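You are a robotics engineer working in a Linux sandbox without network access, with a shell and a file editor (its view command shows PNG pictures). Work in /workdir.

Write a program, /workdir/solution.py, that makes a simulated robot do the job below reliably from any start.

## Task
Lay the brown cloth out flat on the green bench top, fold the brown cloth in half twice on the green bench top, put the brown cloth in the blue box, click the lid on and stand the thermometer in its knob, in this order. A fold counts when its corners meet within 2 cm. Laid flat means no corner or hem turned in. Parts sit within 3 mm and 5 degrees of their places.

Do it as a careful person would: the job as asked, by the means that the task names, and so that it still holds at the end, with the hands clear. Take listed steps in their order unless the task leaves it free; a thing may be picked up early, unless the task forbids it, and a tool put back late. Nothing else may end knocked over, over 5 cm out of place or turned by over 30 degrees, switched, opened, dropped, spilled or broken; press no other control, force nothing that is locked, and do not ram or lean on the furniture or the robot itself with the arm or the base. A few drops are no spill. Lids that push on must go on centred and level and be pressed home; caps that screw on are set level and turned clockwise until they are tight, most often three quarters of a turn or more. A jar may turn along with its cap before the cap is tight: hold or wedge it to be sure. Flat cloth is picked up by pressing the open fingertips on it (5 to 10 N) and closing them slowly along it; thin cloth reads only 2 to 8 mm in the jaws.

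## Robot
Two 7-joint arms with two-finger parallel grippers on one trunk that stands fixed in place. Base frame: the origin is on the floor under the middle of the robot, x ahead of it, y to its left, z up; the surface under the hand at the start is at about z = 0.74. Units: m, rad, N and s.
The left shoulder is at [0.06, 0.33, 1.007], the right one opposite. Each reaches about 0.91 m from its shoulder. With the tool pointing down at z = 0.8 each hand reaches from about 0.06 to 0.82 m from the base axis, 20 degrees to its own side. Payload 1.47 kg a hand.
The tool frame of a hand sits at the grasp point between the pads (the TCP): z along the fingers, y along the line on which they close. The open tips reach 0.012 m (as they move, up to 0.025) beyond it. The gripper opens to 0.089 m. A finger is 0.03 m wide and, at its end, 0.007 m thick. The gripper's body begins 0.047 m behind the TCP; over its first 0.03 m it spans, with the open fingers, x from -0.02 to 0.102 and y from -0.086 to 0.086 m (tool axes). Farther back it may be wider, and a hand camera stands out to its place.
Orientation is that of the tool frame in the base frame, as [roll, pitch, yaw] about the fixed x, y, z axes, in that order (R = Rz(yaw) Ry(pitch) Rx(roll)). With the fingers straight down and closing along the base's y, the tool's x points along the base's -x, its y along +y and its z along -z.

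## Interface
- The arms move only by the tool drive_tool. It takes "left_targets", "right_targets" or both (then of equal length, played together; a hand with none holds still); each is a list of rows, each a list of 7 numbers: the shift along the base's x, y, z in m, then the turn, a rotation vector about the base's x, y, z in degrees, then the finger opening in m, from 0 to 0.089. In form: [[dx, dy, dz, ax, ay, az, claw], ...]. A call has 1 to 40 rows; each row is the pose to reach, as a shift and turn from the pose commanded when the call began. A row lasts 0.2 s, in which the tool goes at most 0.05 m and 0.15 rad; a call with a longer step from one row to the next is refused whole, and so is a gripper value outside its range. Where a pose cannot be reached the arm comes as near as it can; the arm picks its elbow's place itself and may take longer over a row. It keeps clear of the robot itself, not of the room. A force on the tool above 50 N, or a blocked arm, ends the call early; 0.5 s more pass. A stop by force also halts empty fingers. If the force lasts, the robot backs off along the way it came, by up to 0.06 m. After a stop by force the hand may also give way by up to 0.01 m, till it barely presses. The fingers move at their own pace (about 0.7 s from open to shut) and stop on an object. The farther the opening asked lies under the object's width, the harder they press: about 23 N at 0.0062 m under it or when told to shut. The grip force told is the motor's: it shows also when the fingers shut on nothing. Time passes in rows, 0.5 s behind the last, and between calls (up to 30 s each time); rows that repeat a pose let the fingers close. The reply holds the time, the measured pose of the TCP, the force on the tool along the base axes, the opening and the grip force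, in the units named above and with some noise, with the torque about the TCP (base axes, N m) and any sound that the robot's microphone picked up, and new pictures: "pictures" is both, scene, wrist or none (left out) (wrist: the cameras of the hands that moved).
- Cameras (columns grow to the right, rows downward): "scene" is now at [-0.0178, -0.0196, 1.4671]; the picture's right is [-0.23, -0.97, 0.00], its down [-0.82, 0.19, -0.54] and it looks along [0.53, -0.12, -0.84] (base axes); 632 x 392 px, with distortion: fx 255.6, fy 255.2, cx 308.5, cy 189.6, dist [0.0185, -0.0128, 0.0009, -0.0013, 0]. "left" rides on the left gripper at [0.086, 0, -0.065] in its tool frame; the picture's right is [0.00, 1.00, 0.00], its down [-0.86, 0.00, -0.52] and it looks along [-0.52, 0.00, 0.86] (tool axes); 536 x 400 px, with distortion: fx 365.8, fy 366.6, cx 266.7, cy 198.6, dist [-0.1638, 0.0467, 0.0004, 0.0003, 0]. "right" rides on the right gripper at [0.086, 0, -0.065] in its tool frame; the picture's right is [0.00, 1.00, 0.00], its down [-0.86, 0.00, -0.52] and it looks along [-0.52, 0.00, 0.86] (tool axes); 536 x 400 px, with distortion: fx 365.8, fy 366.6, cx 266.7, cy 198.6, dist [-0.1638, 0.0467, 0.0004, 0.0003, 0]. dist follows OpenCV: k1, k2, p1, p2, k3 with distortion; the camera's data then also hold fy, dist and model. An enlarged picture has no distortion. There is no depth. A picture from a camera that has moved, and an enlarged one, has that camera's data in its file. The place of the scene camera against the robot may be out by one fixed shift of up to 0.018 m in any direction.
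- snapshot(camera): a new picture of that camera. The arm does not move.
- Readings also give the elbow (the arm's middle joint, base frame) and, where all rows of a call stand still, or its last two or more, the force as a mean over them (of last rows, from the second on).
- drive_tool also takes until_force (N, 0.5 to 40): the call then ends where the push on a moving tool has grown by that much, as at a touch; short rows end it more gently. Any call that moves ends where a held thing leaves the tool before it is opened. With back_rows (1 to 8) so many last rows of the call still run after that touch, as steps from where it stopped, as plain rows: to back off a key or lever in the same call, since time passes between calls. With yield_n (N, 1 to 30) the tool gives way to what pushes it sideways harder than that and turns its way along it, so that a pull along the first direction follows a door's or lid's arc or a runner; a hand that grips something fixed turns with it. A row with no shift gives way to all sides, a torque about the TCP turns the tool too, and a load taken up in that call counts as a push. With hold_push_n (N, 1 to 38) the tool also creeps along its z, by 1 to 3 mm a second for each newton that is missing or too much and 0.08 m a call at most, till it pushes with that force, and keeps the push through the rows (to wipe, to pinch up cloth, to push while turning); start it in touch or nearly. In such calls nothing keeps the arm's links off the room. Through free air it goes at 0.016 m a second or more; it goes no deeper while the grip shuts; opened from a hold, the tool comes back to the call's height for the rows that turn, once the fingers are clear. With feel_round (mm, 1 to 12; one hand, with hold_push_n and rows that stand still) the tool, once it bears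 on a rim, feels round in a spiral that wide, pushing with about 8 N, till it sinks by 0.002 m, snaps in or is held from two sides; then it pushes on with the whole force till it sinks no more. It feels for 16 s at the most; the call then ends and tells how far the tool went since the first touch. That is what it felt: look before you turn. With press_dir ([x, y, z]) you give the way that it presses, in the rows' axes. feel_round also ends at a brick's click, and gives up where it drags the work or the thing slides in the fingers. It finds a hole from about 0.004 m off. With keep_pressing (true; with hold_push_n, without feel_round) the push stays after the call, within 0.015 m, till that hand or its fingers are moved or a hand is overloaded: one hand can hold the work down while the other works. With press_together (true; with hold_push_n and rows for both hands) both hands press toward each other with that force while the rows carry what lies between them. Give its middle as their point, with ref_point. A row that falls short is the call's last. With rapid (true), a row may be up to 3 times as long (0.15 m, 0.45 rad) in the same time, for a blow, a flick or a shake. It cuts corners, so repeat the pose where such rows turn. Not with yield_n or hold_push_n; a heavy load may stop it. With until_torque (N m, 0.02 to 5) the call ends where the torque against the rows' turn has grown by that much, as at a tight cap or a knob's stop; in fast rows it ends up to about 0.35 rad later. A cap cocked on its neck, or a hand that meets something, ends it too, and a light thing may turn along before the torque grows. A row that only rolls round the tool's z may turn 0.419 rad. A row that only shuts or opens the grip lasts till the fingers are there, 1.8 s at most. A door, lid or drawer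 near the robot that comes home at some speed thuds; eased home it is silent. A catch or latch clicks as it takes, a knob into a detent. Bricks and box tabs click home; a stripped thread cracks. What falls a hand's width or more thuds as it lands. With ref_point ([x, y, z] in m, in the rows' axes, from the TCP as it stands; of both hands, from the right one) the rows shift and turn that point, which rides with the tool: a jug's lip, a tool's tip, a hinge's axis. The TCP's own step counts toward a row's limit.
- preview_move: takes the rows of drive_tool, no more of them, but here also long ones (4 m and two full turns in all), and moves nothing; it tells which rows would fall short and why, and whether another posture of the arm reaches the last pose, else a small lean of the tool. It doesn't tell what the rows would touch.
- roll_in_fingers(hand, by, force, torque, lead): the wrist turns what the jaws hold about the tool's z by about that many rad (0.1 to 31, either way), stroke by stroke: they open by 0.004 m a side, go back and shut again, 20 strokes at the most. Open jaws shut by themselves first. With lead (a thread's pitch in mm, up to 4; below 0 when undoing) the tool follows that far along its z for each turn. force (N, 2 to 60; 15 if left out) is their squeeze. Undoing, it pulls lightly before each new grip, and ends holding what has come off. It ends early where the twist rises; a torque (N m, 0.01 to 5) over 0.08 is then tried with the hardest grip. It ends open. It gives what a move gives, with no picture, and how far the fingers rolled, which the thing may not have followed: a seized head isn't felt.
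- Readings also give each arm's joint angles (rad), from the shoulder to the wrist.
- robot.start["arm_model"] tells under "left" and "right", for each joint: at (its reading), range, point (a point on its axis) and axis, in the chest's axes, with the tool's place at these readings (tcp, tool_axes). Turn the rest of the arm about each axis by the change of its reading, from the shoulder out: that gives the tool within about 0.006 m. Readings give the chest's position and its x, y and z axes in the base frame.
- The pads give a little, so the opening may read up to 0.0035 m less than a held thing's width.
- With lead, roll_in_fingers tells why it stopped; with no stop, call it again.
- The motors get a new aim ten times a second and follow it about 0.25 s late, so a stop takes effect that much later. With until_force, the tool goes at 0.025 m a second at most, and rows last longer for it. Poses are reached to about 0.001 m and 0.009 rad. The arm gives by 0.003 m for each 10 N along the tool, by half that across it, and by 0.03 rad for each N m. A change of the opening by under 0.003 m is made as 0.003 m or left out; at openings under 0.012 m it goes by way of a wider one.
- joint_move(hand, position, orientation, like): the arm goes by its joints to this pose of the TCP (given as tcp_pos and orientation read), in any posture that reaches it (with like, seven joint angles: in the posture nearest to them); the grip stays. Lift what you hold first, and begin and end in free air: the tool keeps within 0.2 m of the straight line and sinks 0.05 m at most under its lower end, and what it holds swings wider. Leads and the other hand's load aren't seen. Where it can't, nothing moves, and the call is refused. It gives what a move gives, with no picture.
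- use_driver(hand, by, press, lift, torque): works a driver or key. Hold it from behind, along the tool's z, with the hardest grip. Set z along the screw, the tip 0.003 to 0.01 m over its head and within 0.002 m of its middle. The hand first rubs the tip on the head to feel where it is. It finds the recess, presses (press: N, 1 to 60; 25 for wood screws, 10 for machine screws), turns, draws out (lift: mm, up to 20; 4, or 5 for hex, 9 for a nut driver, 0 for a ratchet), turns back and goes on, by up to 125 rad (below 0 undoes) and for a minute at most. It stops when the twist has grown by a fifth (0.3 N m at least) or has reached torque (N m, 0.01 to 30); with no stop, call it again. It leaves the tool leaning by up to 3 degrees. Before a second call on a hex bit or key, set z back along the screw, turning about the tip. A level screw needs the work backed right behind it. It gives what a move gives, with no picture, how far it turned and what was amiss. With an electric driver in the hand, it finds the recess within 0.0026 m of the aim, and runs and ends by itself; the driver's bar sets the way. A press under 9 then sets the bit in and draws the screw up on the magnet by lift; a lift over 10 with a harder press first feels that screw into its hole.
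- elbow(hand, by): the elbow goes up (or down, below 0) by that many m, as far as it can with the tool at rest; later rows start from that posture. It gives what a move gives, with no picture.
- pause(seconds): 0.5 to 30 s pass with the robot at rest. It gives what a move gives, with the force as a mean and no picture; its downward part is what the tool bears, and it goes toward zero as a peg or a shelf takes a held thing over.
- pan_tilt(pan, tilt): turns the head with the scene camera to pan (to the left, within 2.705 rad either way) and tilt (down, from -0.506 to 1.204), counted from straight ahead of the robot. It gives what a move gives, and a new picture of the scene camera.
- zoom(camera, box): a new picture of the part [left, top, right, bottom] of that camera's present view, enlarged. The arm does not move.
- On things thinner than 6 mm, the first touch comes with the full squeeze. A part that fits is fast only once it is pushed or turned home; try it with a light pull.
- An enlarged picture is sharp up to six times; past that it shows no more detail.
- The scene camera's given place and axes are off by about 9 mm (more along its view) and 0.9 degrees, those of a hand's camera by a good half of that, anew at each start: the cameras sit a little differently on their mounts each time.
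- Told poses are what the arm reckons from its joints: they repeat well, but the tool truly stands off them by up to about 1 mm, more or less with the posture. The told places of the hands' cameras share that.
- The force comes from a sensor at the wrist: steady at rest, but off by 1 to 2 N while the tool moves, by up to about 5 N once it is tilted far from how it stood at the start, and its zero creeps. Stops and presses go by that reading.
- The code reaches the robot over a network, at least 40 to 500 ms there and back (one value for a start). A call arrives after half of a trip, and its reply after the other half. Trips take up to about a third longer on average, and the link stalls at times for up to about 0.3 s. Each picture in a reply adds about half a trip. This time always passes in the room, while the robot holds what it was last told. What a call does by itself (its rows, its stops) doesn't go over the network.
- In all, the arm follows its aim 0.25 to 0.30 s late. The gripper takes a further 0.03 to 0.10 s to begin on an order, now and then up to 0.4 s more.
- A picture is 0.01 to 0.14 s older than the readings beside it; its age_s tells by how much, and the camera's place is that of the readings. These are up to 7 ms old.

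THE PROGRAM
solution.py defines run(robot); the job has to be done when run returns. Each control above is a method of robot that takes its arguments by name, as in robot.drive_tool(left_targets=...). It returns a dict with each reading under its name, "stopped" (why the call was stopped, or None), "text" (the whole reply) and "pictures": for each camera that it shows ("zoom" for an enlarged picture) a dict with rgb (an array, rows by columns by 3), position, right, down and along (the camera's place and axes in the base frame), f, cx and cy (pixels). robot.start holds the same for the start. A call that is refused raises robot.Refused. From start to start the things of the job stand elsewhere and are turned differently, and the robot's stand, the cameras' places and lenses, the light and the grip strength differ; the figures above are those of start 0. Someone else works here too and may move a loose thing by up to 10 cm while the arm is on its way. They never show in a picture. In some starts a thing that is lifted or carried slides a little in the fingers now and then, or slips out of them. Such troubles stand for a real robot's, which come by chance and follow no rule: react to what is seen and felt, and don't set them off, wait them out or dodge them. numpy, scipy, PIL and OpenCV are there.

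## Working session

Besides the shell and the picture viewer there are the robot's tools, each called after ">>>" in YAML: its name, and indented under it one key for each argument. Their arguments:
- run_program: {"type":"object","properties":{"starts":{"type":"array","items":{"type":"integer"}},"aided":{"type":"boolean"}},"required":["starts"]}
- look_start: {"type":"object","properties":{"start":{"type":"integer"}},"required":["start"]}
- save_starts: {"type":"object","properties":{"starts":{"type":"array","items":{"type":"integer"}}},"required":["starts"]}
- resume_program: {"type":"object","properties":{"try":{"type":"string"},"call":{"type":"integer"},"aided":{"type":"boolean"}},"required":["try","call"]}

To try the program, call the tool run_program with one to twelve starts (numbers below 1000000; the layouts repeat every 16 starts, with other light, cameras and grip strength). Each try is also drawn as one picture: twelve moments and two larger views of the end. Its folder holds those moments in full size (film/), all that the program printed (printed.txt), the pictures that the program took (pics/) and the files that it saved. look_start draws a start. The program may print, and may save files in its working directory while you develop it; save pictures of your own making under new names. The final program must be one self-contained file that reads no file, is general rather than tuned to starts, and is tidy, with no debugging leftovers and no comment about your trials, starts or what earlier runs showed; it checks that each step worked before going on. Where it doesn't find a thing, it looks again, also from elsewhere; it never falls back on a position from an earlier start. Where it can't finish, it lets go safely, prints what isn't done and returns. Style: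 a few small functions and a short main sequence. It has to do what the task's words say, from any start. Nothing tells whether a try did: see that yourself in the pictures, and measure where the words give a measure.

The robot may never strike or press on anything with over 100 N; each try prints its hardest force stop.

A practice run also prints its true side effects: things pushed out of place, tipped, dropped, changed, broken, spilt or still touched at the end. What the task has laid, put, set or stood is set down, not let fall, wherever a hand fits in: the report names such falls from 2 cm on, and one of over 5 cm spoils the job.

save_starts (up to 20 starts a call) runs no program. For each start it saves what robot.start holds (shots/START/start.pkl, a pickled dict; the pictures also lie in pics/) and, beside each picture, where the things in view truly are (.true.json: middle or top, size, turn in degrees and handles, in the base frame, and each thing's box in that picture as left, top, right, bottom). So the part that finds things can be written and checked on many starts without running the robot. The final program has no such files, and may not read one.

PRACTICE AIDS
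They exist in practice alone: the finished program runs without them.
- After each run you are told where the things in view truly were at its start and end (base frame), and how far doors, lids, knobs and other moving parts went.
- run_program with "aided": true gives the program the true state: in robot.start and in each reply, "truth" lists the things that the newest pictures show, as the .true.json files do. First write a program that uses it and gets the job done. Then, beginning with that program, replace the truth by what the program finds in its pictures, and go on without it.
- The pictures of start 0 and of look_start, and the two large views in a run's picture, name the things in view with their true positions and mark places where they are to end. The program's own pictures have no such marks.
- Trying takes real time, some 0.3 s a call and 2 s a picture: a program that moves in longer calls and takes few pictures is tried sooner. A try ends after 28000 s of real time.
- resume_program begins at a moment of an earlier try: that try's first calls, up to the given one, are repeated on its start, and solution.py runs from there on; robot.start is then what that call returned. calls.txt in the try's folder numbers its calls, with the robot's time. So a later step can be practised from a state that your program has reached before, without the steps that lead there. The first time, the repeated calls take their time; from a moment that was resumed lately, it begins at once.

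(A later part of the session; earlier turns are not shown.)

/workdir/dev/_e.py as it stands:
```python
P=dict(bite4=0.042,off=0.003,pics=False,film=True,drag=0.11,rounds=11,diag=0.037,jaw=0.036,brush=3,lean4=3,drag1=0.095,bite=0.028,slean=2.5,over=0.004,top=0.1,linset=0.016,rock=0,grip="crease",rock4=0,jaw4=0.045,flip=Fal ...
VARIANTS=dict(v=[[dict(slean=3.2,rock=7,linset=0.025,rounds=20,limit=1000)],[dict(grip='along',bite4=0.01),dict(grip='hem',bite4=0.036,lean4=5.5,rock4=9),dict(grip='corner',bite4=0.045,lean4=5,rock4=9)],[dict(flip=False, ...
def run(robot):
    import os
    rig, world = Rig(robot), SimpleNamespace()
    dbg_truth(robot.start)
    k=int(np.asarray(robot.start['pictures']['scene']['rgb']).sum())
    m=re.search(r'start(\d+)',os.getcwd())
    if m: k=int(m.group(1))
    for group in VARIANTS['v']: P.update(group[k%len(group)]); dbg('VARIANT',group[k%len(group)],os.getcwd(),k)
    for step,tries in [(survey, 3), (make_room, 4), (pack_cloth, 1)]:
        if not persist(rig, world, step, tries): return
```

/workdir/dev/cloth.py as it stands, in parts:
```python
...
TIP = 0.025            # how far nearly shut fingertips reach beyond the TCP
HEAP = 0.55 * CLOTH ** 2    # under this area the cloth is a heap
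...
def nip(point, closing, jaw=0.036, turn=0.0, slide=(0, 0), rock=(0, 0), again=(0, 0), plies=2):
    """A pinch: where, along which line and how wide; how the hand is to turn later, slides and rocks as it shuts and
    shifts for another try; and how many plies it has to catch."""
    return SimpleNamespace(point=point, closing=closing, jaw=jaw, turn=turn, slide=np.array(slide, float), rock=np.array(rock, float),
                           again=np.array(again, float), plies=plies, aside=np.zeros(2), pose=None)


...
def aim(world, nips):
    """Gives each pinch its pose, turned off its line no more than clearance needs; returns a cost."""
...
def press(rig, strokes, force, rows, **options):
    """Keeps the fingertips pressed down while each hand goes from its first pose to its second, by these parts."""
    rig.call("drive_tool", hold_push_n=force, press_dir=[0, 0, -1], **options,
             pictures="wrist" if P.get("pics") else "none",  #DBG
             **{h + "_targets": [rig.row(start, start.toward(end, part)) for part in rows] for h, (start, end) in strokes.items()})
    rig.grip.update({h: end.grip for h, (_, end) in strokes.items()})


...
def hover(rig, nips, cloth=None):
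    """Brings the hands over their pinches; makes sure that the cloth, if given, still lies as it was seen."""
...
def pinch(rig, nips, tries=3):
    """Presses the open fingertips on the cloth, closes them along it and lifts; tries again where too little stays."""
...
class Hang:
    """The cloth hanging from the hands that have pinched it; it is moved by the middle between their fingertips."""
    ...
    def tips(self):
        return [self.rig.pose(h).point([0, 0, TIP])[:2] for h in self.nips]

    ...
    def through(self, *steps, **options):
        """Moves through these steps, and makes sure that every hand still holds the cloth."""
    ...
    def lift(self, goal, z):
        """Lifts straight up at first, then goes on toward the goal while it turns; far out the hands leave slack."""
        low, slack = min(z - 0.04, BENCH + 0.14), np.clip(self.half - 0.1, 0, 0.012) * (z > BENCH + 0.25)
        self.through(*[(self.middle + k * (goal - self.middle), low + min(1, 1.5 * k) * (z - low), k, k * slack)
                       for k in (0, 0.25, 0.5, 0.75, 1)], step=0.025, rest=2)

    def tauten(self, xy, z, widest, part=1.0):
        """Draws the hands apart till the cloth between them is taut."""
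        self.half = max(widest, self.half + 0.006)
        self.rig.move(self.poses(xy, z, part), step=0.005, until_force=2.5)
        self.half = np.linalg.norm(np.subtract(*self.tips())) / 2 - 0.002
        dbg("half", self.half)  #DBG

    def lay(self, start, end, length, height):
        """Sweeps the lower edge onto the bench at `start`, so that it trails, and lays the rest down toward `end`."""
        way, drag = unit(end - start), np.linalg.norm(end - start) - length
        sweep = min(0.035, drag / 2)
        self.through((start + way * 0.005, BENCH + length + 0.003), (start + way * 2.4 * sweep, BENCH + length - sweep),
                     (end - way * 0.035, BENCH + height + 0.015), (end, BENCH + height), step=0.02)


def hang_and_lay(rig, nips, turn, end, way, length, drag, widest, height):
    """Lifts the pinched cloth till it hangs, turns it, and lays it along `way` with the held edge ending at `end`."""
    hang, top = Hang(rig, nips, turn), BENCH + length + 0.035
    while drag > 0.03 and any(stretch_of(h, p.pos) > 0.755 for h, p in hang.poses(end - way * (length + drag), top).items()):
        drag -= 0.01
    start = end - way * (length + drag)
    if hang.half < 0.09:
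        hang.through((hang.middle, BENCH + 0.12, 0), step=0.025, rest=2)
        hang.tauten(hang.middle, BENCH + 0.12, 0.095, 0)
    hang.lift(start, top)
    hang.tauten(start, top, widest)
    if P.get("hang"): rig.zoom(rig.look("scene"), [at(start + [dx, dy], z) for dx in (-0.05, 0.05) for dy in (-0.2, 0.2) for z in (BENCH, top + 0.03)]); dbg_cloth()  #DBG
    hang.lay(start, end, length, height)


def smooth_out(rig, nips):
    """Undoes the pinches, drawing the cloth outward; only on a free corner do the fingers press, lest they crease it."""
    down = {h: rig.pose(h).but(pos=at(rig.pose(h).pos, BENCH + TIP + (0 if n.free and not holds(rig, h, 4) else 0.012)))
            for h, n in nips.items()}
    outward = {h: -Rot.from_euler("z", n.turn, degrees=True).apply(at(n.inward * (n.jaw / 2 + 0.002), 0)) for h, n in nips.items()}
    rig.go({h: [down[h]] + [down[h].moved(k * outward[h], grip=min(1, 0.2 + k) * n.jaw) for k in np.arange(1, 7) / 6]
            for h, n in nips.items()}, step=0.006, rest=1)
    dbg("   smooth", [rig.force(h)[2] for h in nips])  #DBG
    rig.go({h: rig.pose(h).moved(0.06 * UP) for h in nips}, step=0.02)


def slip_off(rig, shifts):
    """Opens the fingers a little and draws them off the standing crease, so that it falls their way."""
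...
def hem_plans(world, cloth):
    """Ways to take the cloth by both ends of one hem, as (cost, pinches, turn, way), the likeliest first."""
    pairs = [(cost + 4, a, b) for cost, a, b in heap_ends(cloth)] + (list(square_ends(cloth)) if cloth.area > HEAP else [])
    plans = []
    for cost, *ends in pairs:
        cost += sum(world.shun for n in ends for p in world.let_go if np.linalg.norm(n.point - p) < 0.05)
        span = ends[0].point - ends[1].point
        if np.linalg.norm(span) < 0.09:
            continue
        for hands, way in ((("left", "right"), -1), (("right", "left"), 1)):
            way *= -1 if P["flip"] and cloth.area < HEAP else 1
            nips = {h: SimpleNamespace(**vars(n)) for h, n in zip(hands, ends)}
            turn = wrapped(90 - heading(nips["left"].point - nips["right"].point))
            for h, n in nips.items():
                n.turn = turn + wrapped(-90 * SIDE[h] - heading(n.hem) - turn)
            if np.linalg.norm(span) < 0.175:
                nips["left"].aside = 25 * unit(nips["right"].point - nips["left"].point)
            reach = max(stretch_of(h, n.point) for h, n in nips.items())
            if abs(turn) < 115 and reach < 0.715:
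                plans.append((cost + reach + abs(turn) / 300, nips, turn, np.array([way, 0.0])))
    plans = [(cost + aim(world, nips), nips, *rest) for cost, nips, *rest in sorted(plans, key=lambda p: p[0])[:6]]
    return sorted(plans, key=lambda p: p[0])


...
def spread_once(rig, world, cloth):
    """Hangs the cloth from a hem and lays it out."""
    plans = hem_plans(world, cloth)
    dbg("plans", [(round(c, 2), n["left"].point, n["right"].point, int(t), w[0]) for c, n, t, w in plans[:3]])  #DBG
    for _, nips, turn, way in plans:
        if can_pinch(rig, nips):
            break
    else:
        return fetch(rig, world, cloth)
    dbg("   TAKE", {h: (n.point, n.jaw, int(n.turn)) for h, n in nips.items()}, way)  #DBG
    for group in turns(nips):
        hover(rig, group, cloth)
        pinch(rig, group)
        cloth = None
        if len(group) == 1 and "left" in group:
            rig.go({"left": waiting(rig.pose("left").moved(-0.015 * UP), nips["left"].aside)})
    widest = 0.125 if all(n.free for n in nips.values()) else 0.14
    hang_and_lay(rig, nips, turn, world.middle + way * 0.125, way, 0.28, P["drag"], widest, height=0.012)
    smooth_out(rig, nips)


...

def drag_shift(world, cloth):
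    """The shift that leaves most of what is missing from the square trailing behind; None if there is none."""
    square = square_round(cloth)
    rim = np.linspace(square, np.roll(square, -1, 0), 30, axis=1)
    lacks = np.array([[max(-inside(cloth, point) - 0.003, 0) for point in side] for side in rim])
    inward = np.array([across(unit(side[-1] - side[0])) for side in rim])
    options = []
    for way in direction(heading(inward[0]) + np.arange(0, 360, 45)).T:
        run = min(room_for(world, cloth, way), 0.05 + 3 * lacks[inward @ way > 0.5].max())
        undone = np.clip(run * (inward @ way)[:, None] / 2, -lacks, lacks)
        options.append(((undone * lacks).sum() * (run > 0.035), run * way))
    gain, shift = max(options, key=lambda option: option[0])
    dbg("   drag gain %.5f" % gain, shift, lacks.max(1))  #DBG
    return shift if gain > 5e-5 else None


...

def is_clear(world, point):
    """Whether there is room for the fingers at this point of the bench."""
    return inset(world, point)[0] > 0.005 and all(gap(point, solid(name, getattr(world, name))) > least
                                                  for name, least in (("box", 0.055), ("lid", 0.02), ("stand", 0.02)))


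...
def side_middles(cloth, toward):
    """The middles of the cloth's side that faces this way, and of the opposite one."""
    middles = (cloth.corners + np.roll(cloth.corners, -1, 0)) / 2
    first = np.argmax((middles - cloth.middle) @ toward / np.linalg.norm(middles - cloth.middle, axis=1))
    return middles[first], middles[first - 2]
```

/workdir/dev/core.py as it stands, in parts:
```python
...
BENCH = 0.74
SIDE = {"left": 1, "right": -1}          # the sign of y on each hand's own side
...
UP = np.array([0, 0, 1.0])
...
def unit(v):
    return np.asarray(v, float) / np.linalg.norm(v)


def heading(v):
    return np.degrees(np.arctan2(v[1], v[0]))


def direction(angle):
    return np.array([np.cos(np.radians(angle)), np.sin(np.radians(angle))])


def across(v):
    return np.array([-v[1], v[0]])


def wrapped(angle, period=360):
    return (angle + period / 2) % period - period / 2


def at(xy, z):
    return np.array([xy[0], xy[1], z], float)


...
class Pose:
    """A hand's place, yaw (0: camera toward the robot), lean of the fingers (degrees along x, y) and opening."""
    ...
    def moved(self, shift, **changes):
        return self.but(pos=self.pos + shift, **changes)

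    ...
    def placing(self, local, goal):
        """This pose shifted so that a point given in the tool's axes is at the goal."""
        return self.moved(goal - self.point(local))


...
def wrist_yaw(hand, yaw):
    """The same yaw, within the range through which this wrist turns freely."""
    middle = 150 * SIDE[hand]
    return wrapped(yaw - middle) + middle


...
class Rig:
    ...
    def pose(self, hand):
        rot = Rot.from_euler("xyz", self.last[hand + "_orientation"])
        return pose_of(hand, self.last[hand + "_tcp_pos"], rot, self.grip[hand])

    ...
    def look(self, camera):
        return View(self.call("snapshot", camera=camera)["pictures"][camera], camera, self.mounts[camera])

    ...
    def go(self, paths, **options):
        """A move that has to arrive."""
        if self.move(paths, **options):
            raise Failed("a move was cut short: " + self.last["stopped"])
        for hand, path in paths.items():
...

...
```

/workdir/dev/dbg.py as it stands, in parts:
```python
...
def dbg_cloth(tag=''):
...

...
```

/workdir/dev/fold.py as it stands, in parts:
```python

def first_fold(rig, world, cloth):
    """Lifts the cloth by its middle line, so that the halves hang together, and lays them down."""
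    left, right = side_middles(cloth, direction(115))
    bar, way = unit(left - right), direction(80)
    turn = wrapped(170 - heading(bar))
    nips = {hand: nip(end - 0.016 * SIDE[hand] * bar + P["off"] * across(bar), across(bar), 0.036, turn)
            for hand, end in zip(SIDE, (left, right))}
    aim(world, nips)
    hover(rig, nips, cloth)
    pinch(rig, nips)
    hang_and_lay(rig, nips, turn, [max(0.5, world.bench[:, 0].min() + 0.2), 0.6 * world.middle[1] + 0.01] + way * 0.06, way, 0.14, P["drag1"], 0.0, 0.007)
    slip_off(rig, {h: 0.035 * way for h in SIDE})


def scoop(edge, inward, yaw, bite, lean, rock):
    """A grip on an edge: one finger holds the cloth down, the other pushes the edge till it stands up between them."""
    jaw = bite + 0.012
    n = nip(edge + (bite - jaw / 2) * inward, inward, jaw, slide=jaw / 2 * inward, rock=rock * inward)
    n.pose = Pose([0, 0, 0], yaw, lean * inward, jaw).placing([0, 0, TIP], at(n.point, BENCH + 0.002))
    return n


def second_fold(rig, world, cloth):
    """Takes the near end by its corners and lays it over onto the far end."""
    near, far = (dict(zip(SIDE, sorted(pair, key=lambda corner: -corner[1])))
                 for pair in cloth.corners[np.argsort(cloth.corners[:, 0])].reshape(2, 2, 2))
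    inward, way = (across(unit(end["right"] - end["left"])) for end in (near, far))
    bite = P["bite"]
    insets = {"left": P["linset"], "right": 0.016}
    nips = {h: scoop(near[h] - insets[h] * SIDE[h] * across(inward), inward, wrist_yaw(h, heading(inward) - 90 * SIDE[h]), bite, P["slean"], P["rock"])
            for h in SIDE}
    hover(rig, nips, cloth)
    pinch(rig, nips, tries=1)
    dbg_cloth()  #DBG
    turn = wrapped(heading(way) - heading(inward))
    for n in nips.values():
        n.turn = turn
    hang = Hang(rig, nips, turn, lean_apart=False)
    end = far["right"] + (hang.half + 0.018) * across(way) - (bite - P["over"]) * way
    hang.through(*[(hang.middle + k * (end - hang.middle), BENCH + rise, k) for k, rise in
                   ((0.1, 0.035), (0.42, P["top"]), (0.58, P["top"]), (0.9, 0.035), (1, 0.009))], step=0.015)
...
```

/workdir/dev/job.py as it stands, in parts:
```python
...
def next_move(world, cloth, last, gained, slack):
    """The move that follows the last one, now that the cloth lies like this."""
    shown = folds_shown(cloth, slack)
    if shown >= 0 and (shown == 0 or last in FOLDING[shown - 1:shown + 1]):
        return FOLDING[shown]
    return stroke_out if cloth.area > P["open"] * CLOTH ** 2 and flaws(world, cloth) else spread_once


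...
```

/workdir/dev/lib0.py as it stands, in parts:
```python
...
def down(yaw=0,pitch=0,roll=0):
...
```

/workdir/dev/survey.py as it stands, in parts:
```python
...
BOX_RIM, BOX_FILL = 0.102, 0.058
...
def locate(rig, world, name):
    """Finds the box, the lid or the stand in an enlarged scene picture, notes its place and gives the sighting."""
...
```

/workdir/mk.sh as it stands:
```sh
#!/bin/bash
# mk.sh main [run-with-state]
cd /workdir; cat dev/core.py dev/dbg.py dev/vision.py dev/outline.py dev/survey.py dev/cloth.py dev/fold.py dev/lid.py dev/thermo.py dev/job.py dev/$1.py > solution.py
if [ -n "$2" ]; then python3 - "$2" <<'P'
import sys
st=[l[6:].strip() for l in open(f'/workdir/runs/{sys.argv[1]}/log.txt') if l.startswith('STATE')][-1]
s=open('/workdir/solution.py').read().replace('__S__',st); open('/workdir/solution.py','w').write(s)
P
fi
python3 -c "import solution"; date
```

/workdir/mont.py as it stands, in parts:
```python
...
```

```bash
cd /workdir && P=runs/049_start3/pics; python3 mont.py pics/a.png 4 450 $P/177_zoom.png $P/183_left.png $P/183_right.png $P/184_scene.png $P/184_left.png $P/184_right.png $P/186_left.png $P/186_right.png $P/186_scene.png $P/187_left.png $P/187_right.png $P/191_zoom.png; python3 folds.py 047 049
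```

```text
047_1   fold1 2.3/2.3 2.3/2.3>None  top-bottom (near,far): out -218  20 along -27  72  z   0   1   0   3  3D 219  74
047_1   fold2 7.2/2.9 2.9/2.9>None  x  44 110 -72 -82 | y  33   1  92 -127 | z   0   3   1   0  3D 232 2D 232 {slean=3.2, rock=7, linset=0.035
047_1   miss  7.5 5.2>None  x  44 110 -72 -82 | y  33   1  92 -127 | z   0   3   1   0  3D 232 2D 232 {grip=hem, bite4=0.036, lean4=5.5, rock4=9
047_2   fold1 2.4/4.4 2.4/2.4>None  top-bottom (near,far): out   4  13 along   4  -1  z   0   0  14  21  3D   6  15
047_2   fold2 8.0/8.4 8.0/8.4>None  x   7   9  -5 -10 | y   4  -2  -1  -0 | z   0   2  19  20  3D 27 2D 19 {slean=3, linset=0.035, bite=0.034
047_2   box   4.4 3.2>None  x  -2   6  -5   1 | y  16  14  -8 -22 | z   0   1  17  16  3D 42 2D 39 {grip=crease, bite4=0.03, lean4=6, rock4=9
047_3   fold1 2.5/2.5 2.5/2.5>None  top-bottom (near,far): out  -5   9 along   0   2  z   0   0   0   2  3D   5   9
047_3   fold2 4.3/1.9 1.9/1.9>None  x  41  40 -99  19 | y -36 -44 118 -36 | z   0   2   7   3  3D 214 2D 213 {slean=3.2, rock=7
047_5   fold1 3.9/4.4 2.3/2.3>None  top-bottom (near,far): out   4   7 along   3   2  z   0  11   4   5  3D  12   7
047_7   fold1 2.9/3.2 2.9/2.9>None  top-bottom (near,far): out -26 -46 along 277 315  z   0   7   6   9  3D 278 318
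047_7   fold2 3.8/4.5 1.9/2.6>None  x   5   2 -10   4 | y -11  -1  14  -2 | z   0   0  15   5  3D 33 2D 29 {slean=3.2, rock=7, linset=0.035
047_7   miss  3.8 3.8>None  x   5   2 -10   4 | y -11  -1  14  -2 | z   0   0  15   5  3D 33 2D 29 {grip=corner, bite4=0.045, lean4=5, rock4=9
047_8   fold1 5.6/6.5 1.9/2.5>None  top-bottom (near,far): out  -6  -7 along  17  15  z   0   6   0   2  3D  19  17
047_10  fold1 3.8/2.4 2.4/2.4>None  top-bottom (near,far): out   7   5 along   0  -1  z   0   6   0   8  3D   9  10
047_10  fold2 3.2/5.9 3.2/5.9>None  x   4   2   2  -8 | y  -0  -6  -0   8 | z   0   2  15  20  3D 25 2D 17 {slean=3.2, rock=7, linset=0.035
047_10  box   3.8 3.5>None  x  -1   2  -4   2 | y   8   8   5 -21 | z   0   4  14  19  3D 35 2D 29 {grip=crease, bite4=0.03, lean4=6, rock4=9
049_1   fold1 5.5/2.3 2.3/2.3>None  top-bottom (near,far): out -37  31 along  -5   5  z   0   0   0   1  3D  37  31
049_1   fold2 5.2/3.2 4.9/2.0>None  x 152 151 -157 -146 | y -16 -48  58   6 | z   0   0   0  19  3D 325 2D 325 {slean=3.2, rock=7, linset=0.025, rounds=20, limit=1000
049_1   miss  7.2 5.2>None  x 152 151 -157 -146 | y -16 -48  58   6 | z   0   0   0  19  3D 325 2D 325 {grip=hem, bite4=0.036, lean4=5.5, rock4=9
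049_3   fold1 2.5/4.0 2.5/2.5>None  top-bottom (near,far): out -51  33 along  10  -3  z   0   0   0   0  3D  52  33
049_3   fold2 4.3/2.8 4.3/2.8>None  x  16   9 -28   2 | y  12 -20  27 -20 | z   0   0  20  21  3D 63 2D 60 {slean=3.2, rock=7, linset=0.025, rounds=20, limit=1000
049_3   box   6.8 5.9>None  x -50   8   8  34 | y  22  18 -35  -5 | z   0   2  26  27  3D 92 2D 88 {grip=along, bite4=0.01
049_5   fold1 5.2/2.9 2.3/2.9>None  top-bottom (near,far): out -31  29 along  -3   4  z   0   0   0   0  3D  31  29
049_5   fold2 2.9/3.9 2.1/3.1>None  x   8   8 -18   2 | y   9 -20  23 -13 | z   0   0  11   9  3D 51 2D 50 {slean=3.2, rock=7, linset=0.025, rounds=20, limit=1000
049_5   box   4.4 4.4>None  x   9   3 -21   8 | y  10  -8  12 -14 | z   0   0  10  21  3D 40 2D 39 {grip=corner, bite4=0.045, lean4=5, rock4=9
049_6   fold1 2.6/2.6 2.6/2.6>None  top-bottom (near,far): out   8   2 along   3   5  z   2   5   0   4  3D   9   7
049_6   fold2 4.8/1.9 4.8/1.6 FAILED>None  x 156 160 -154 -164 | y -28 -31  24  34 | z   0   4   5   3  3D 330 2D 330 {slean=3.2, rock=7, linset=0.025, rounds=20, limit=1000
049_6   fold2 8.0/2.9 8.0/2.9>None  x  -1   3   2  -3 | y  -1  -5   0   5 | z   0   2   7   7  3D 13 2D 12 {slean=3.2, rock=7, linset=0.025, rounds=20, limit=1000
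049_6   box   1.9 1.9>None  x  18 -45 -63  90 | y  -6  49  52 -94 | z   0   3  26   0  3D 213 2D 211 {grip=along, bite4=0.01
```

View /workdir/pics/a.png

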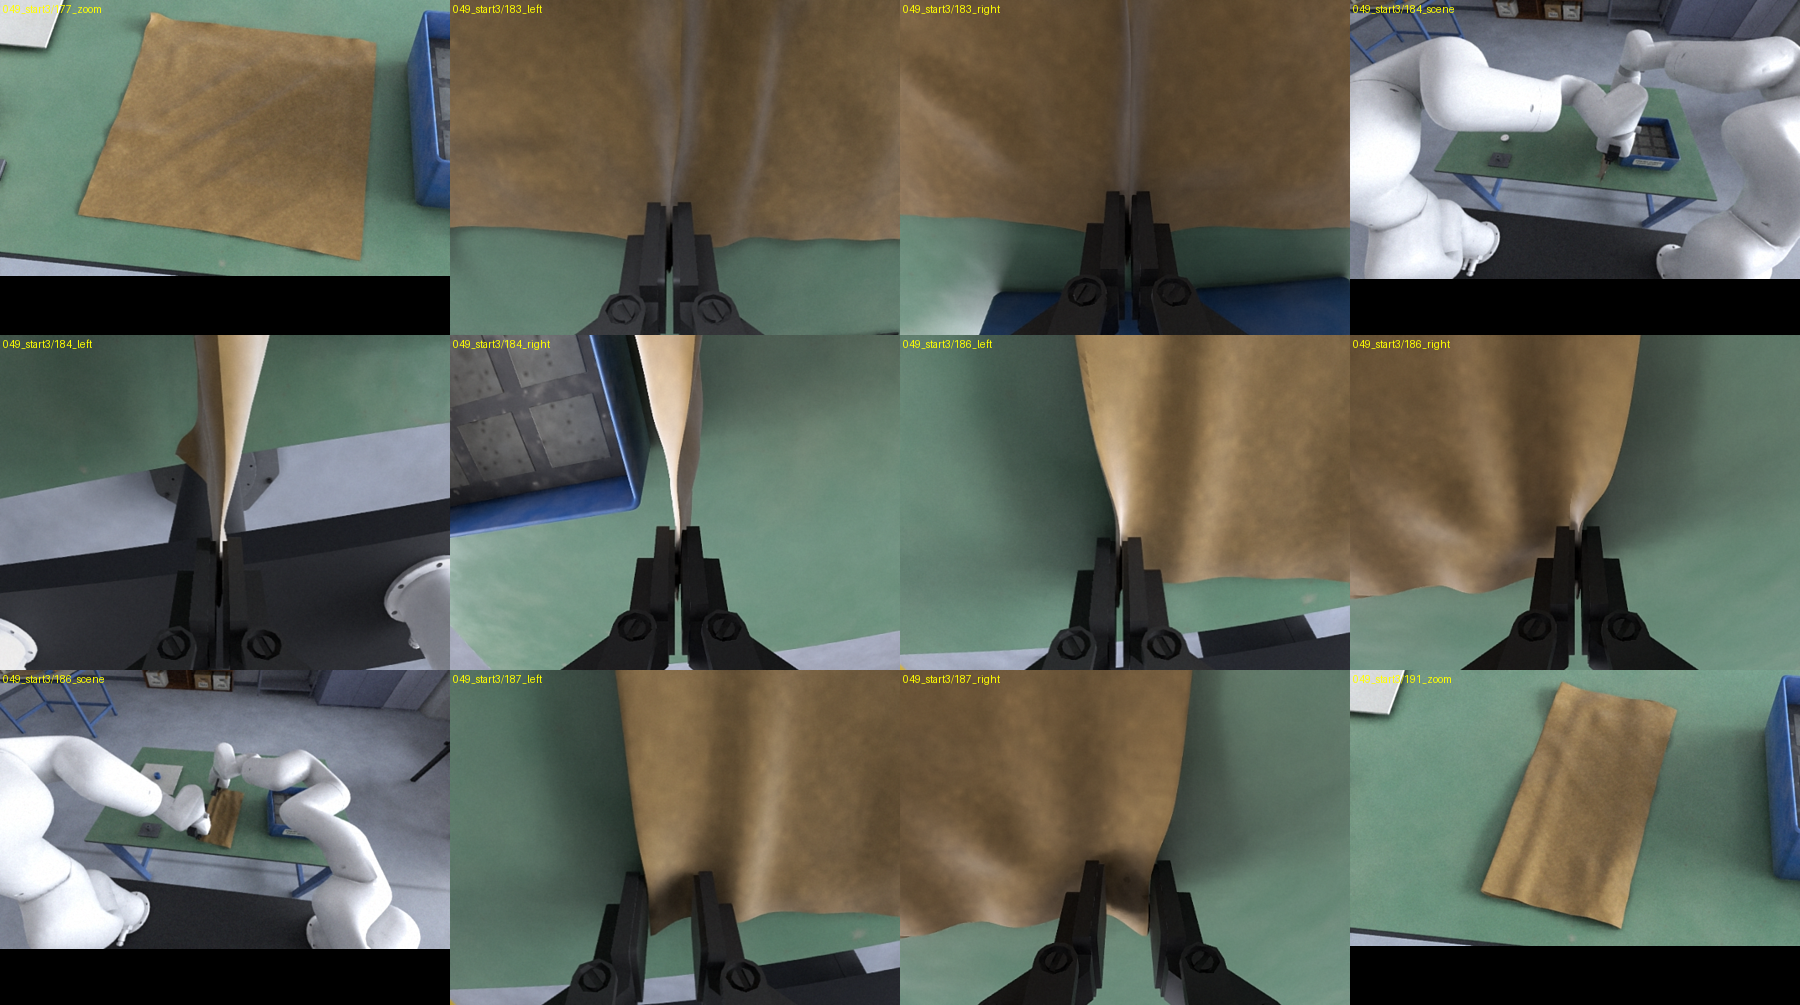

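```bash
cd /workdir && cat dev/survey.py; for s in 0 1 2 3 4 5 6 7 8 9 10 11; do grep STATE runs/049_start$s/log.txt | sed -n 2p | python3 -c "
import sys,ast,numpy as np
np.set_printoptions(precision=3,suppress=True,linewidth=200)
w=ast.literal_eval(sys.stdin.read()[6:])['world']; b=np.array(w['bench']); print($s, b[np.argsort(b[:,0])[:2]].ravel(), 'box',np.array(w['box']),'stand',np.array(w['stand']),'mid',np.array(w['middle']))"; done
```

```text
# ------------------------------------------------------------------ finding the things

BOX_RIM, BOX_FILL = 0.102, 0.058
LID_PLUG, LID_PLATE, LID_HEIGHT = 0.008, 0.012, 0.04
SOLIDS = {"box": (0.222, 0, BOX_RIM), "lid": (0.23, LID_PLUG, LID_PLATE), "stand": ((0.09, 0.07), 0, 0.008)}
COLOURS = {"box": ("blue", (0, -1, 1)), "lid": ("white", (1, 0, 0)), "stand": ("dark", (0, -1, 0))}


def solid(name, place, margin=0.0, foot=BENCH):
    size, low, high = SOLIDS[name]
    return slab(place, np.add(size, 2 * margin), foot + low, foot + high)


def edges_of(view, name, place, margin):
    colour, weights = COLOURS[name]
    contour = largest(view.mask(colour) & view.region(solid(name, place, margin)), 100, name)
    return edge_points(view, contour, weights, "green")


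def fit_place(name, sightings, guess):
    place, misfit = fit_shape(lambda p: solid(name, p), sightings, guess, (0, 45, 90, 135) if name == "stand" else (0, 45))
    dbg("   FIT", name, place, "%.2f" % misfit, dbg_true(name))  #DBG
    if misfit > 3.0:
        raise Failed("the %s does not look as it should" % name)
    return place


def bench_outline(view):
    outline = view.on_plane(largest(grown(view.mask("green"), -1), 2000, "bench"), BENCH)
    return cv2.boxPoints(cv2.minAreaRect(np.float32(outline))).astype(float)


def bench_mask(view, world, near=None, within=0.0):
    """The pixels that show the bench top short of its edges, if asked only near a point."""
    step, (rows, columns) = 4, view.rgb.shape[:2]
    grid = np.mgrid[:rows:step, :columns:step]
    points = view.on_plane(grid[::-1].reshape(2, -1).T + step / 2, BENCH)
    keep = inset(world, points) > 0.012
    if near is not None:
        keep &= np.linalg.norm(points - near[:2], axis=1) < within
    return np.kron(keep.reshape(grid.shape[1:]), np.ones((step, step), bool))[:rows, :columns]


def inset(world, points):
    """How far these points lie inside the bench's edges."""
    offsets = np.atleast_2d(points)[:, :2] - world.bench.mean(0)
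    sides = world.bench[1] - world.bench[0], world.bench[2] - world.bench[1]
    return np.min([np.linalg.norm(side) / 2 - np.abs(offsets @ unit(side)) for side in sides], axis=0)


def spot(view, world, name):
    """The rough middle of the box (large and blue), the lid (a small blue thing on white) or the stand (dark)."""
    mask = view.mask("dark" if name == "stand" else "blue") & bench_mask(view, world)
    if name == "stand":
        mask = grown(mask & ~view.region(solid("box", world.box, 0.02)), -2)
    for contour in blobs(grown(mask, 1), 15):
        z = BENCH + {"box": 0.06, "lid": 0.026, "stand": 0.008}[name]
        middle, radius = cv2.minEnclosingCircle(np.float32(view.on_plane(contour, z)))
        white = view.mask("white")[view.region(slab(np.r_[middle, 0], 0.15, BENCH))].mean()
        if {"box": radius > 0.1, "lid": radius < 0.05 and white > 0.45, "stand": 0.03 < radius < 0.085}[name]:
            return np.r_[middle, 0]
    raise Failed("the %s is not in view" % name)


def search(rig, find):
    """Gives find(scene picture); where that fails, takes the hands out of the way and turns the head to look again."""
    for pan, tilt in ((None, None), (0.0, 0.95), (0.45, 0.95), (-0.45, 0.95), (0.0, 0.7)):
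        if pan is not None:
            rig.park()
            rig.call("pan_tilt", pan=pan, tilt=tilt)
        try:
            return find(rig.look("scene"))
        except Failed as trouble:
            missing = trouble
    raise missing


def locate(rig, world, name):
    """Finds the box, the lid or the stand in an enlarged scene picture, notes its place and gives the sighting."""
    def find(scene):
        guess = spot(scene, world, name)
        view = rig.zoom(scene, solid(name, guess, 0.07))
        sighting = view, edges_of(view, name, guess, 0.08 if name != "stand" else 0.03)
        setattr(world, name, fit_place(name, [sighting], guess))
        return sighting

    return search(rig, find)


def eye_pose(hand, target, distance, yaw):
    """The pose whose camera sees the target from that distance, above the fingers in the picture."""
    pose = Pose([0, 0, 0], yaw, 0.7 * reach_lean(hand, at(target, target[2] + distance + 0.02)))
    return pose.placing([0.086 - distance * np.sin(0.4), 0, distance * np.cos(0.4) - 0.065], target)


def calibrate(rig, world, sightings):
    """Fits the three cameras' mounts together with the places of box and lid."""
    cameras, names = list(rig.mounts), ["box", "lid"]
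    spread = np.concatenate([[0.012] * 6 if c == "scene" else [0.004] * 3 + [0.006] * 3 for c in cameras])

    def misfits(x):
        for name, view, points in sightings:
            view.correct(x[:18].reshape(3, 6)[cameras.index(view.camera)])
            yield outside(view, points, solid(name, x[18:].reshape(2, 3)[names.index(name)]))

    x, _ = robust_fit(lambda x: np.concatenate([*misfits(x), x[:18] / spread]),
                      np.r_[np.zeros(18), world.box, world.lid], np.r_[spread, [0.005, 0.005, 1] * 2])
    dbg("calibrated", [np.median(np.abs(m)).round(2) for m in misfits(x)], x[18:])  #DBG
    if max(np.median(np.abs(m)) for m in misfits(x)) > 1.0:
        raise Failed("the pictures of box and lid do not agree")
    rig.mounts = dict(zip(cameras, x[:18].reshape(3, 6)))
    world.box, world.lid = x[18:].reshape(2, 3)


def survey(rig, world):
    """Finds bench, box, lid and stand, and calibrates the cameras on box and lid."""
    for hand in SIDE:
        rig.reset_posture(hand)
    world.bench = search(rig, bench_outline)
    watched = {"left": "lid", "right": "box"}
    sightings = [(name, *locate(rig, world, name)) for name in watched.values()]
    for yaw in (180, 90, 0):
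        rig.move({hand: eye_pose(hand, at(getattr(world, name), BENCH + SOLIDS[name][2]), 0.34, yaw * SIDE[hand])
                  for hand, name in watched.items()}, rest=2, pictures="wrist")
        for hand, name in watched.items():
            view = View(rig.last["pictures"][hand], hand)
            sightings.append((name, view, edges_of(view, name, getattr(world, name), 0.05)))
    calibrate(rig, world, sightings)
    rig.park()
    world.bench = search(rig, bench_outline)
    locate(rig, world, "stand")
0 [ 0.247  0.498  0.25  -0.701] box [ 0.47  -0.425 89.855] stand [ 0.328  0.224 90.08 ] mid [ 0.51  -0.065]
1 [ 0.292  0.643  0.301 -0.553] box [ 0.521 -0.277 -0.041] stand [ 0.383  0.371 86.476] mid [0.51  0.083]
2 [ 0.347  0.648  0.35  -0.55 ] box [ 0.572 -0.277  0.017] stand [ 0.431  0.375 90.019] mid [0.542 0.083]
3 [ 0.297  0.647  0.298 -0.548] box [ 0.518 -0.276 -0.296] stand [ 0.378  0.375 89.932] mid [0.51  0.084]
4 [ 0.246  0.596  0.251 -0.602] box [ 0.471 -0.326  0.003] stand [ 0.322  0.318 68.753] mid [0.51  0.034]
5 [ 0.247  0.597  0.251 -0.599] box [ 0.471 -0.326 90.051] stand [ 0.306  0.216 85.558] mid [0.54  0.034]
6 [ 0.297 -0.549  0.301  0.647] box [ 0.52  -0.275 -0.373] stand [ 0.381  0.376 89.698] mid [0.51  0.085]
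7 [ 0.246  0.648  0.247 -0.549] box [ 0.468 -0.277 -0.203] stand [ 0.339  0.375 98.474] mid [0.51  0.083]
8 [ 0.195  0.649  0.198 -0.551] box [ 0.419 -0.275 -0.126] stand [ 0.278  0.374 90.142] mid [0.51  0.085]
9 [ 0.243  0.648  0.249 -0.552] box [ 0.469 -0.278  0.077] stand [ 0.367  0.413 86.702] mid [0.51  0.082]
10 [ 0.297  0.647  0.298 -0.55 ] box [ 0.519 -0.276 -0.233] stand [ 0.379  0.375 89.951] mid [0.51  0.084]
11 [ 0.342  0.594  0.351 -0.602] box [ 0.57  -0.325 -0.205] stand [ 0.426  0.323 90.203] mid [0.537 0.035]
```

```bash
cd /workdir && cp -r dev /tmp/dev_bak8 && python3 - <<'EOF'
import re
s=open('dev/cloth.py').read()
a=s.index('def hang_and_lay'); b=s.index('def smooth_out')
s=s[:a]+'''def draw_over_edge(rig, world, nips, turn):
    """Lets the pinched cloth down in front of the bench and draws it up over the edge, which peels off what is tucked under."""
    hang, top = Hang(rig, nips, turn), BENCH + 0.315
    front = np.array([world.bench[:, 0].min() - P["front"], min(world.middle[1], world.stand[1] - 0.22)])
    end = world.middle + [0.125, 0]
    if hang.half < 0.09:
        hang.through((hang.middle, BENCH + 0.12, 0), step=0.025, rest=2)
        hang.tauten(hang.middle, BENCH + 0.12, 0.095, 0)
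    hang.lift(front, top)
    hang.tauten(front, top, 0.125 if all(n.free for n in nips.values()) else 0.14)
    if P.get("hang"): rig.look("left"); rig.look("scene"); dbg_cloth()  #DBG
    hang.through((front, BENCH + P["dip"]), (front + [0.09, 0], BENCH + 0.045), (end - [0.035, 0], BENCH + 0.027), (end, BENCH + 0.012),
                 step=P["estep"])


def brush(rig, starts, way, length, height=0.0):
    """From each start one finger holds the cloth down while the other, a little raised, strokes along the way."""
    poses = {h: Pose([0, 0, 0], rig.pose(h).yaw, P["brush"] * way, 0.012).placing([0, 0, TIP], at(start, BENCH + height))
             for h, start in starts.items()}
    rig.go({h: [pose.moved(dz * UP) for dz in (0.05, 0.025, 0.01)] for h, pose in poses.items()}, step=0.015)
    press(rig, {h: (pose.moved(0.01 * UP), pose.moved(at(way * (length - 0.012) / 2, 0.01), grip=length)) for h, pose in poses.items()},
          5, np.r_[[0] * 6, np.linspace(0, 1, 14)])
    rig.go({h: rig.pose(h).moved(0.05 * UP) for h in poses}, step=0.02,
           pictures="wrist" if P.get("pics") else "none",  #DBG
           )


'''+s[b:]
s=s.replace('''        for hands, way in ((("left", "right"), -1), (("right", "left"), 1)):
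            way *= -1 if P["flip"] and cloth.area < HEAP else 1
''','''        for hands, flip in ((("left", "right"), 1), (("right", "left"), 0)):
''')
s=s.replace("plans.append((cost + reach + abs(turn) / 300, nips, turn, np.array([way, 0.0])))","plans.append((cost + reach + abs(turn) / 300 + P[\"flipcost\"] * flip, nips, turn, flip))")
s=s.replace("int(t), w[0]) for c","int(t), w) for c")
s=s.replace('''    widest = 0.125 if all(n.free for n in nips.values()) else 0.14
    hang_and_lay(rig, nips, turn, world.middle + way * 0.125, way, 0.28, P["drag"], widest, height=0.012)
''','''    draw_over_edge(rig, world, nips, turn)
''')
a=s.index('def drag_shift'); b=s.index('def is_clear')
s=s[:a]+s[b:]
open('dev/cloth.py','w').write(s)

open('dev/fold.py','w').write('''
def first_fold(rig, world, cloth):
    """Lifts the cloth by its middle line, so that the halves hang together, and lays them down."""
    goal = P["bar"]
    left, right = side_middles(cloth, direction(115 if goal > 90 else 65))
    bar, way = unit(left - right), direction(wrapped(goal, 180) + 90)
    turn = wrapped(goal - heading(bar))
    nips = {hand: nip(end - 0.016 * SIDE[hand] * bar + np.sign(turn) * P["off"] * across(bar), across(bar), 0.036, turn)
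            for hand, end in zip(SIDE, (left, right))}
    aim(world, nips)
    hover(rig, nips, cloth)
    pinch(rig, nips)
    hang, top = Hang(rig, nips, turn), BENCH + 0.175
    end = [max(0.48, world.bench[:, 0].min() + 0.2), 0.6 * world.middle[1] + 0.01] + way * 0.06
    start = end - way * (0.14 + P["drag1"])
    hang.lift(start, top)
    hang.tauten(start, top, 0.0)
    hang.lay(start, end, 0.14, 0.007)
    slip_off(rig, {h: 0.035 * way for h in SIDE})


def scoop(edge, inward, yaw, bite, lean, rock):
    """A grip on an edge: one finger holds the cloth down, the other pushes the edge till it stands up between them."""
    jaw = bite + 0.012
    n = nip(edge + (bite - jaw / 2) * inward, inward, jaw, slide=jaw / 2 * inward, rock=rock * inward)
    n.pose = Pose([0, 0, 0], yaw, lean * inward, jaw).placing([0, 0, TIP], at(n.point, BENCH + 0.002))
    return n


def second_fold(rig, world, cloth):
    """Takes the far end by its corners and lays it over onto the near end."""
    near, far = (dict(zip(SIDE, sorted(pair, key=lambda corner: -corner[1])))
                 for pair in cloth.corners[np.argsort(cloth.corners[:, 0])].reshape(2, 2, 2))
    way, inward = (across(unit(end["left"] - end["right"])) for end in (near, far))
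    bite = P["bite"]
    insets = {"left": P["linset"], "right": 0.016}
    nips = {h: scoop(far[h] + insets[h] * SIDE[h] * across(inward), inward, wrist_yaw(h, heading(inward) + 90 * SIDE[h] + 180), bite, P["slean"], P["rock"])
            for h in SIDE}
    for h, n in nips.items():
        n.pose.yaw = wrist_yaw(h, heading(-inward) + 90 * SIDE[h])
    hover(rig, nips, cloth)
    pinch(rig, nips, tries=1)
    dbg_cloth("held")  #DBG
    turn = wrapped(heading(way) - heading(inward))
    for n in nips.values():
        n.turn = turn
    hang = Hang(rig, nips, turn, lean_apart=False)
    end = near["right"] - (hang.half + 0.018) * across(way) - (bite - P["over"]) * way
    hang.through(*[(hang.middle + k * (end - hang.middle), BENCH + rise, k) for k, rise in
                   ((0.1, 0.035), (0.42, P["top"]), (0.58, P["top"]), (0.9, 0.035), (1, 0.009))], step=0.015)
    dbg_cloth("laid")  #DBG
    roots = dict(zip(nips, hang.tips()))
    slip_off(rig, {h: (bite + 0.005) * way for h in SIDE})
    if P.get("pics"): rig.look("right"); dbg_cloth("off")  #DBG
    brush(rig, {h: root - 0.03 * way for h, root in roots.items()}, way, 0.066)


def box_cloth(rig, world, cloth):
    """Takes the folded cloth by its open end and draws it over the rim into the box."""
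    locate(rig, world, "box")
    edge, opposite = side_middles(cloth, [-1, 0])
    inward, way, bite, half = unit(opposite - edge), direction(wrapped(world.box[2], 90) - 90), P["bite4"], 0.08
    aside = P["aside"]
    if P["grip"] == "corner":
        edge, aside = max(cloth.corners, key=lambda corner: corner @ [-1, -1]), 0
        inward, way, half = unit(cloth.middle - edge), direction(wrapped(world.box[2], 90) - 135), 0.113
    turn = wrapped(heading(-way) - heading(inward))
    n = scoop(edge - aside * across(inward), inward, wrist_yaw("right", heading(inward) - (90 if P["grip"] == "end" else 270)), bite, P["lean4"], P["rock4"])
    n.turn = turn
    hover(rig, {"right": n}, cloth)
    pinch(rig, {"right": n}, tries=1)
    dbg_cloth("held")  #DBG
    hang, middle, length = Hang(rig, {"right": n}), world.box[:2] + aside * across(way), 2 * half - bite
    hang.lift(middle - (0.12 + half) * way, BENCH + length + 0.06)
    dbg_cloth("hung")  #DBG
    hang.through((middle - 0.06 * way, BENCH + length * 0.8 + 0.055), (middle + 0.02 * way, BENCH + 0.11),
                 (middle + (half + 0.014 - bite) * way, BENCH + BOX_FILL + 0.012), step=0.02)
    dbg_cloth("laid")  #DBG
    root = hang.tips()[0]
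    slip_off(rig, {"right": 0.012 * way})
    if P.get("pics"): rig.look("right"); dbg_cloth("off")  #DBG
    brush(rig, {"right": root - 0.03 * way}, way, 0.058, BOX_FILL)
''')
s=open('dev/fold.py').read()
s=s.replace('''wrist_yaw(h, heading(inward) + 90 * SIDE[h] + 180), bite''','''wrist_yaw(h, heading(-inward) + 90 * SIDE[h]), bite''').replace('''    for h, n in nips.items():
        n.pose.yaw = wrist_yaw(h, heading(-inward) + 90 * SIDE[h])
''','')
open('dev/fold.py','w').write(s)
s=open('dev/job.py').read()
s=s.replace('''    return stroke_out if cloth.area > P["open"]''','''    return stroke_out if P["strokes"] and cloth.area > P["open"]''')
open('dev/job.py','w').write(s)
for m in ('m1','m3'):
    s=open(f'dev/{m}.py').read()
    s=re.sub(r'P=dict\(.*\)','P=dict(bite4=0.032,off=0.003,pics=False,film=True,rounds=9,diag=0.037,jaw=0.036,brush=3,lean4=5,drag1=0.095,bite=0.028,slean=2.5,over=0.004,top=0.1,linset=0.016,rock=0,grip="end",rock4=0,aside=0.03,wpull=0,wstroke=0.9,light=2,open=0.58,limit=1100,strokes=False,front=0.035,dip=0.1,estep=0.025,flipcost=0.5,bar=0,hang=True)',s,count=1)
    open(f'dev/{m}.py','w').write(s)
EOF
python3 - <<'EOF'
import numpy as np
from scipy.spatial.transform import Rotation as Rot
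DOWN = Rot.from_euler("xyz", [np.pi, 0, np.pi])
for yaw in (0,90,-90,180): print(yaw,(Rot.from_euler("z", yaw, degrees=True)*DOWN).apply([1,0,0]).round(2))
EOF
grep -n "heading(inward) - 90" /tmp/dev_bak8/fold.py
```

```text
0 [-1.  0.  0.]
90 [-0. -1.  0.]
-90 [-0.  1.  0.]
180 [ 1. -0.  0.]
32:    nips = {h: scoop(near[h] - insets[h] * SIDE[h] * across(inward), inward, wrist_yaw(h, heading(inward) - 90 * SIDE[h]), bite, P["slean"], P["rock"])
```

```bash
cd /workdir && grep -n "first_fold\|second_fold\|box_cloth" runs/049_start3/log.txt | cut -c1-230 | head -30
```

```text
243:[157] go<hover<first_fold  t=331.0 | l [0.5093, 0.1943, 0.8042] y87 l[0, 0] F[0.2, -0.2, -0.9] w0.0363 | r [0.4953, -0.0954, 0.8053] y-93 l[0, 0] F[0.0, 0.0, 0.2] w0.036
244:[158] look<hover<first_fold snapshot t=331.0 taken
247:[159] go<pinch<first_fold  t=332.7 | l [0.5105, 0.194, 0.7706] y87 l[0, 0] F[0.4, -0.3, 0.3] w0.0363 | r [0.4946, -0.0951, 0.7692] y-93 l[0, 0] F[-0.1, 0.3, 0.1] w0.036
248:[160] press<pinch<first_fold  t=334.8 | l [0.5122, 0.1938, 0.7661] y87 l[0, 0] F[-0.3, -0.4, 8.4] w0.0369 | r [0.496, -0.0942, 0.7652] y-93 l[0, 0] F[-1.4, -0.1, 7.0] w0.036
249:[161] press<pinch<first_fold  t=343.5 | l [0.5129, 0.1935, 0.7664] y87 l[1, 0] F[0.9, -0.3, 7.6] w0.0025 | r [0.4966, -0.0938, 0.7656] y-93 l[1, 0] F[-0.5, 0.0, 7.9] w0.004
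250:[162] pinch<first_fold<pack_cloth  t=345.6 | l [0.5096, 0.1939, 0.7806] y87 l[0, 0] F[0.3, -0.6, -0.4] w0.0025 | r [0.4949, -0.0951, 0.7804] y-93 l[0, 0] F[-0.3, 0.2, 0.0] w0.0025
252:[164] tauten<hang_and_lay<first_fold  t=352.4 | l [0.3236, -0.0858, 0.9405] y170 l[0, 0] F[0.6, -0.7, -0.6] w0.0025 | r [0.6154, -0.1369, 0.9406] y-10 l[0, 0] F[-0.5, 0.2, -0.2] w0.0025
255:[166] go<slip_off<first_fold  t=358.9 | l [0.3663, 0.1451, 0.7722] y170 l[0, 0] F[0.4, -0.7, -0.3] w0.0183 | r [0.6512, 0.0912, 0.7705] y-10 l[8, 6] F[-0.1, 0.2, -0.1] w0.0183
256:[167] slip_off<first_fold<pack_cloth  t=361.1 | l [0.3723, 0.1799, 0.8214] y170 l[0, 0] F[0.1, -0.6, -0.4] w0.0183 | r [0.6574, 0.1261, 0.822] y-10 l[9, 6] F[0.1, 0.3, -0.4] w0.0183
264:[171] go<hover<second_fold  t=372.6 | l [0.3555, 0.1351, 0.8078] y262 l[3, -1] F[0.0, -0.5, -0.3] w0.0415 | r [0.3398, 0.019, 0.8084] y-278 l[3, 0] F[-0.1, 0.2, -0.1] w0.0415
265:[172] look<hover<second_fold snapshot t=372.6 taken
268:[173] go<pinch<second_fold  t=374.3 | l [0.355, 0.1356, 0.7713] y262 l[3, -1] F[0.6, -0.5, -0.2] w0.0415 | r [0.3395, 0.02, 0.7715] y-278 l[3, 0] F[-0.3, 0.3, 0.2] w0.0415
269:[174] press<pinch<second_fold  t=376.4 | l [0.3544, 0.1358, 0.7653] y262 l[3, 0] F[-2.6, 1.6, 7.4] w0.04 | r [0.3398, 0.0202, 0.7657] y-278 l[3, 0] F[-2.8, -2.2, 8.1] w0.0397
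270:[175] press<pinch<second_fold  t=379.8 | l [0.3714, 0.1331, 0.7656] y263 l[10, -1] F[-2.4, 0.9, 8.0] w0.0043 | r [0.3575, 0.0191, 0.7658] y-278 l[10, -1] F[-1.9, 0.4, 8.6] w0.0028
271:[176] pinch<second_fold<pack_cloth  t=381.2 | l [0.3717, 0.1333, 0.7839] y263 l[10, -1] F[0.3, -2.0, -0.5] w0.0043 | r [0.3557, 0.0171, 0.7823] y-278 l[10, -1] F[0.2, 1.5, -0.2] w0.0028
273:[177] go<through<second_fold  t=387.2 | l [0.6479, 0.0842, 0.7744] y263 l[0, 0] F[0.4, -0.8, -0.5] w0.0043 | r [0.634, -0.0278, 0.7745] y-278 l[0, 0] F[-0.1, 0.6, 1.6] w0.0028
275:[178] go<slip_off<second_fold  t=388.9 | l [0.648, 0.0845, 0.7736] y263 l[0, 0] F[0.3, -0.5, -0.5] w0.0183 | r [0.6336, -0.028, 0.7742] y-278 l[0, 0] F[-0.2, 0.5, 0.1] w0.0177
276:[179] slip_off<second_fold<pack_cloth  t=391.2 | l [0.6799, 0.0804, 0.8243] y263 l[0, 0] F[0.6, -0.4, -0.9] w0.0183 | r [0.6671, -0.0318, 0.8248] y-278 l[0, 0] F[-0.1, 0.5, -0.1] w0.0177
289:[187] go<hover<box_cloth  t=408.8 | r [0.522, 0.0534, 0.805] y-189 l[0, 0] F[-0.2, 0.2, -0.5] w0.0453
290:[188] look<hover<box_cloth snapshot t=408.8 taken
293:[189] go<pinch<box_cloth  t=410.4 | r [0.5216, 0.0537, 0.7706] y-189 l[0, 0] F[0.1, 0.4, -0.1] w0.0453
294:[190] press<pinch<box_cloth  t=412.5 | r [0.5233, 0.0547, 0.7656] y-189 l[0, 0] F[-1.3, -0.4, 7.7] w0.0456
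295:[191] press<pinch<box_cloth  t=420.8 | r [0.524, 0.0548, 0.7677] y-189 l[0, 0] F[-0.3, -0.4, 7.5] w0.0068
296:[192] pinch<box_cloth<pack_cloth  t=422.2 | r [0.5219, 0.0535, 0.7822] y-189 l[0, 0] F[0.0, 0.4, -0.2] w0.0059
300:[194] go<through<box_cloth  t=431.8 | r [0.5169, -0.3447, 0.8394] y-90 l[0, 0] F[-0.9, 0.3, 2.2] w0.0043
302:[195] go<box_cloth<pack_cloth  t=433.8 | r [0.5158, -0.3447, 0.8385] y-90 l[0, 0] F[-0.1, 0.2, -0.2] w0.0443
303:[196] go<box_cloth<pack_cloth  t=435.2 | r [0.5163, -0.3444, 0.8983] y-90 l[0, 0] F[0.0, 0.3, -0.4] w0.0443
```

```bash
cd /workdir && python3 - <<'EOF'
s=open('dev/fold.py').read()
s=s.replace("heading(-inward) + 90 * SIDE[h]","heading(-inward) - 90 * SIDE[h]").replace('(90 if P["grip"] == "end" else 270)','90')
open('dev/fold.py','w').write(s)
EOF
cat ex.sh; ./ex.sh m3 "" "v=[[dict(),dict(slean=3.2,rock=4)],[dict(grip='end'),dict(grip='end',aside=0.05),dict(grip='corner',bite4=0.045)]]" && python3 -c "
import ast;ast.parse(open('solution.py').read())"; python3 -m pyflakes solution.py 2>/dev/null | head
```

```text
#!/bin/bash
# ex.sh main staterun 'dict'
cd /workdir; sed "s/__P__/dict($3)/" dev/$1.py > dev/_e.py; ./mk.sh _e $2
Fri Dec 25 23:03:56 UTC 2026
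```

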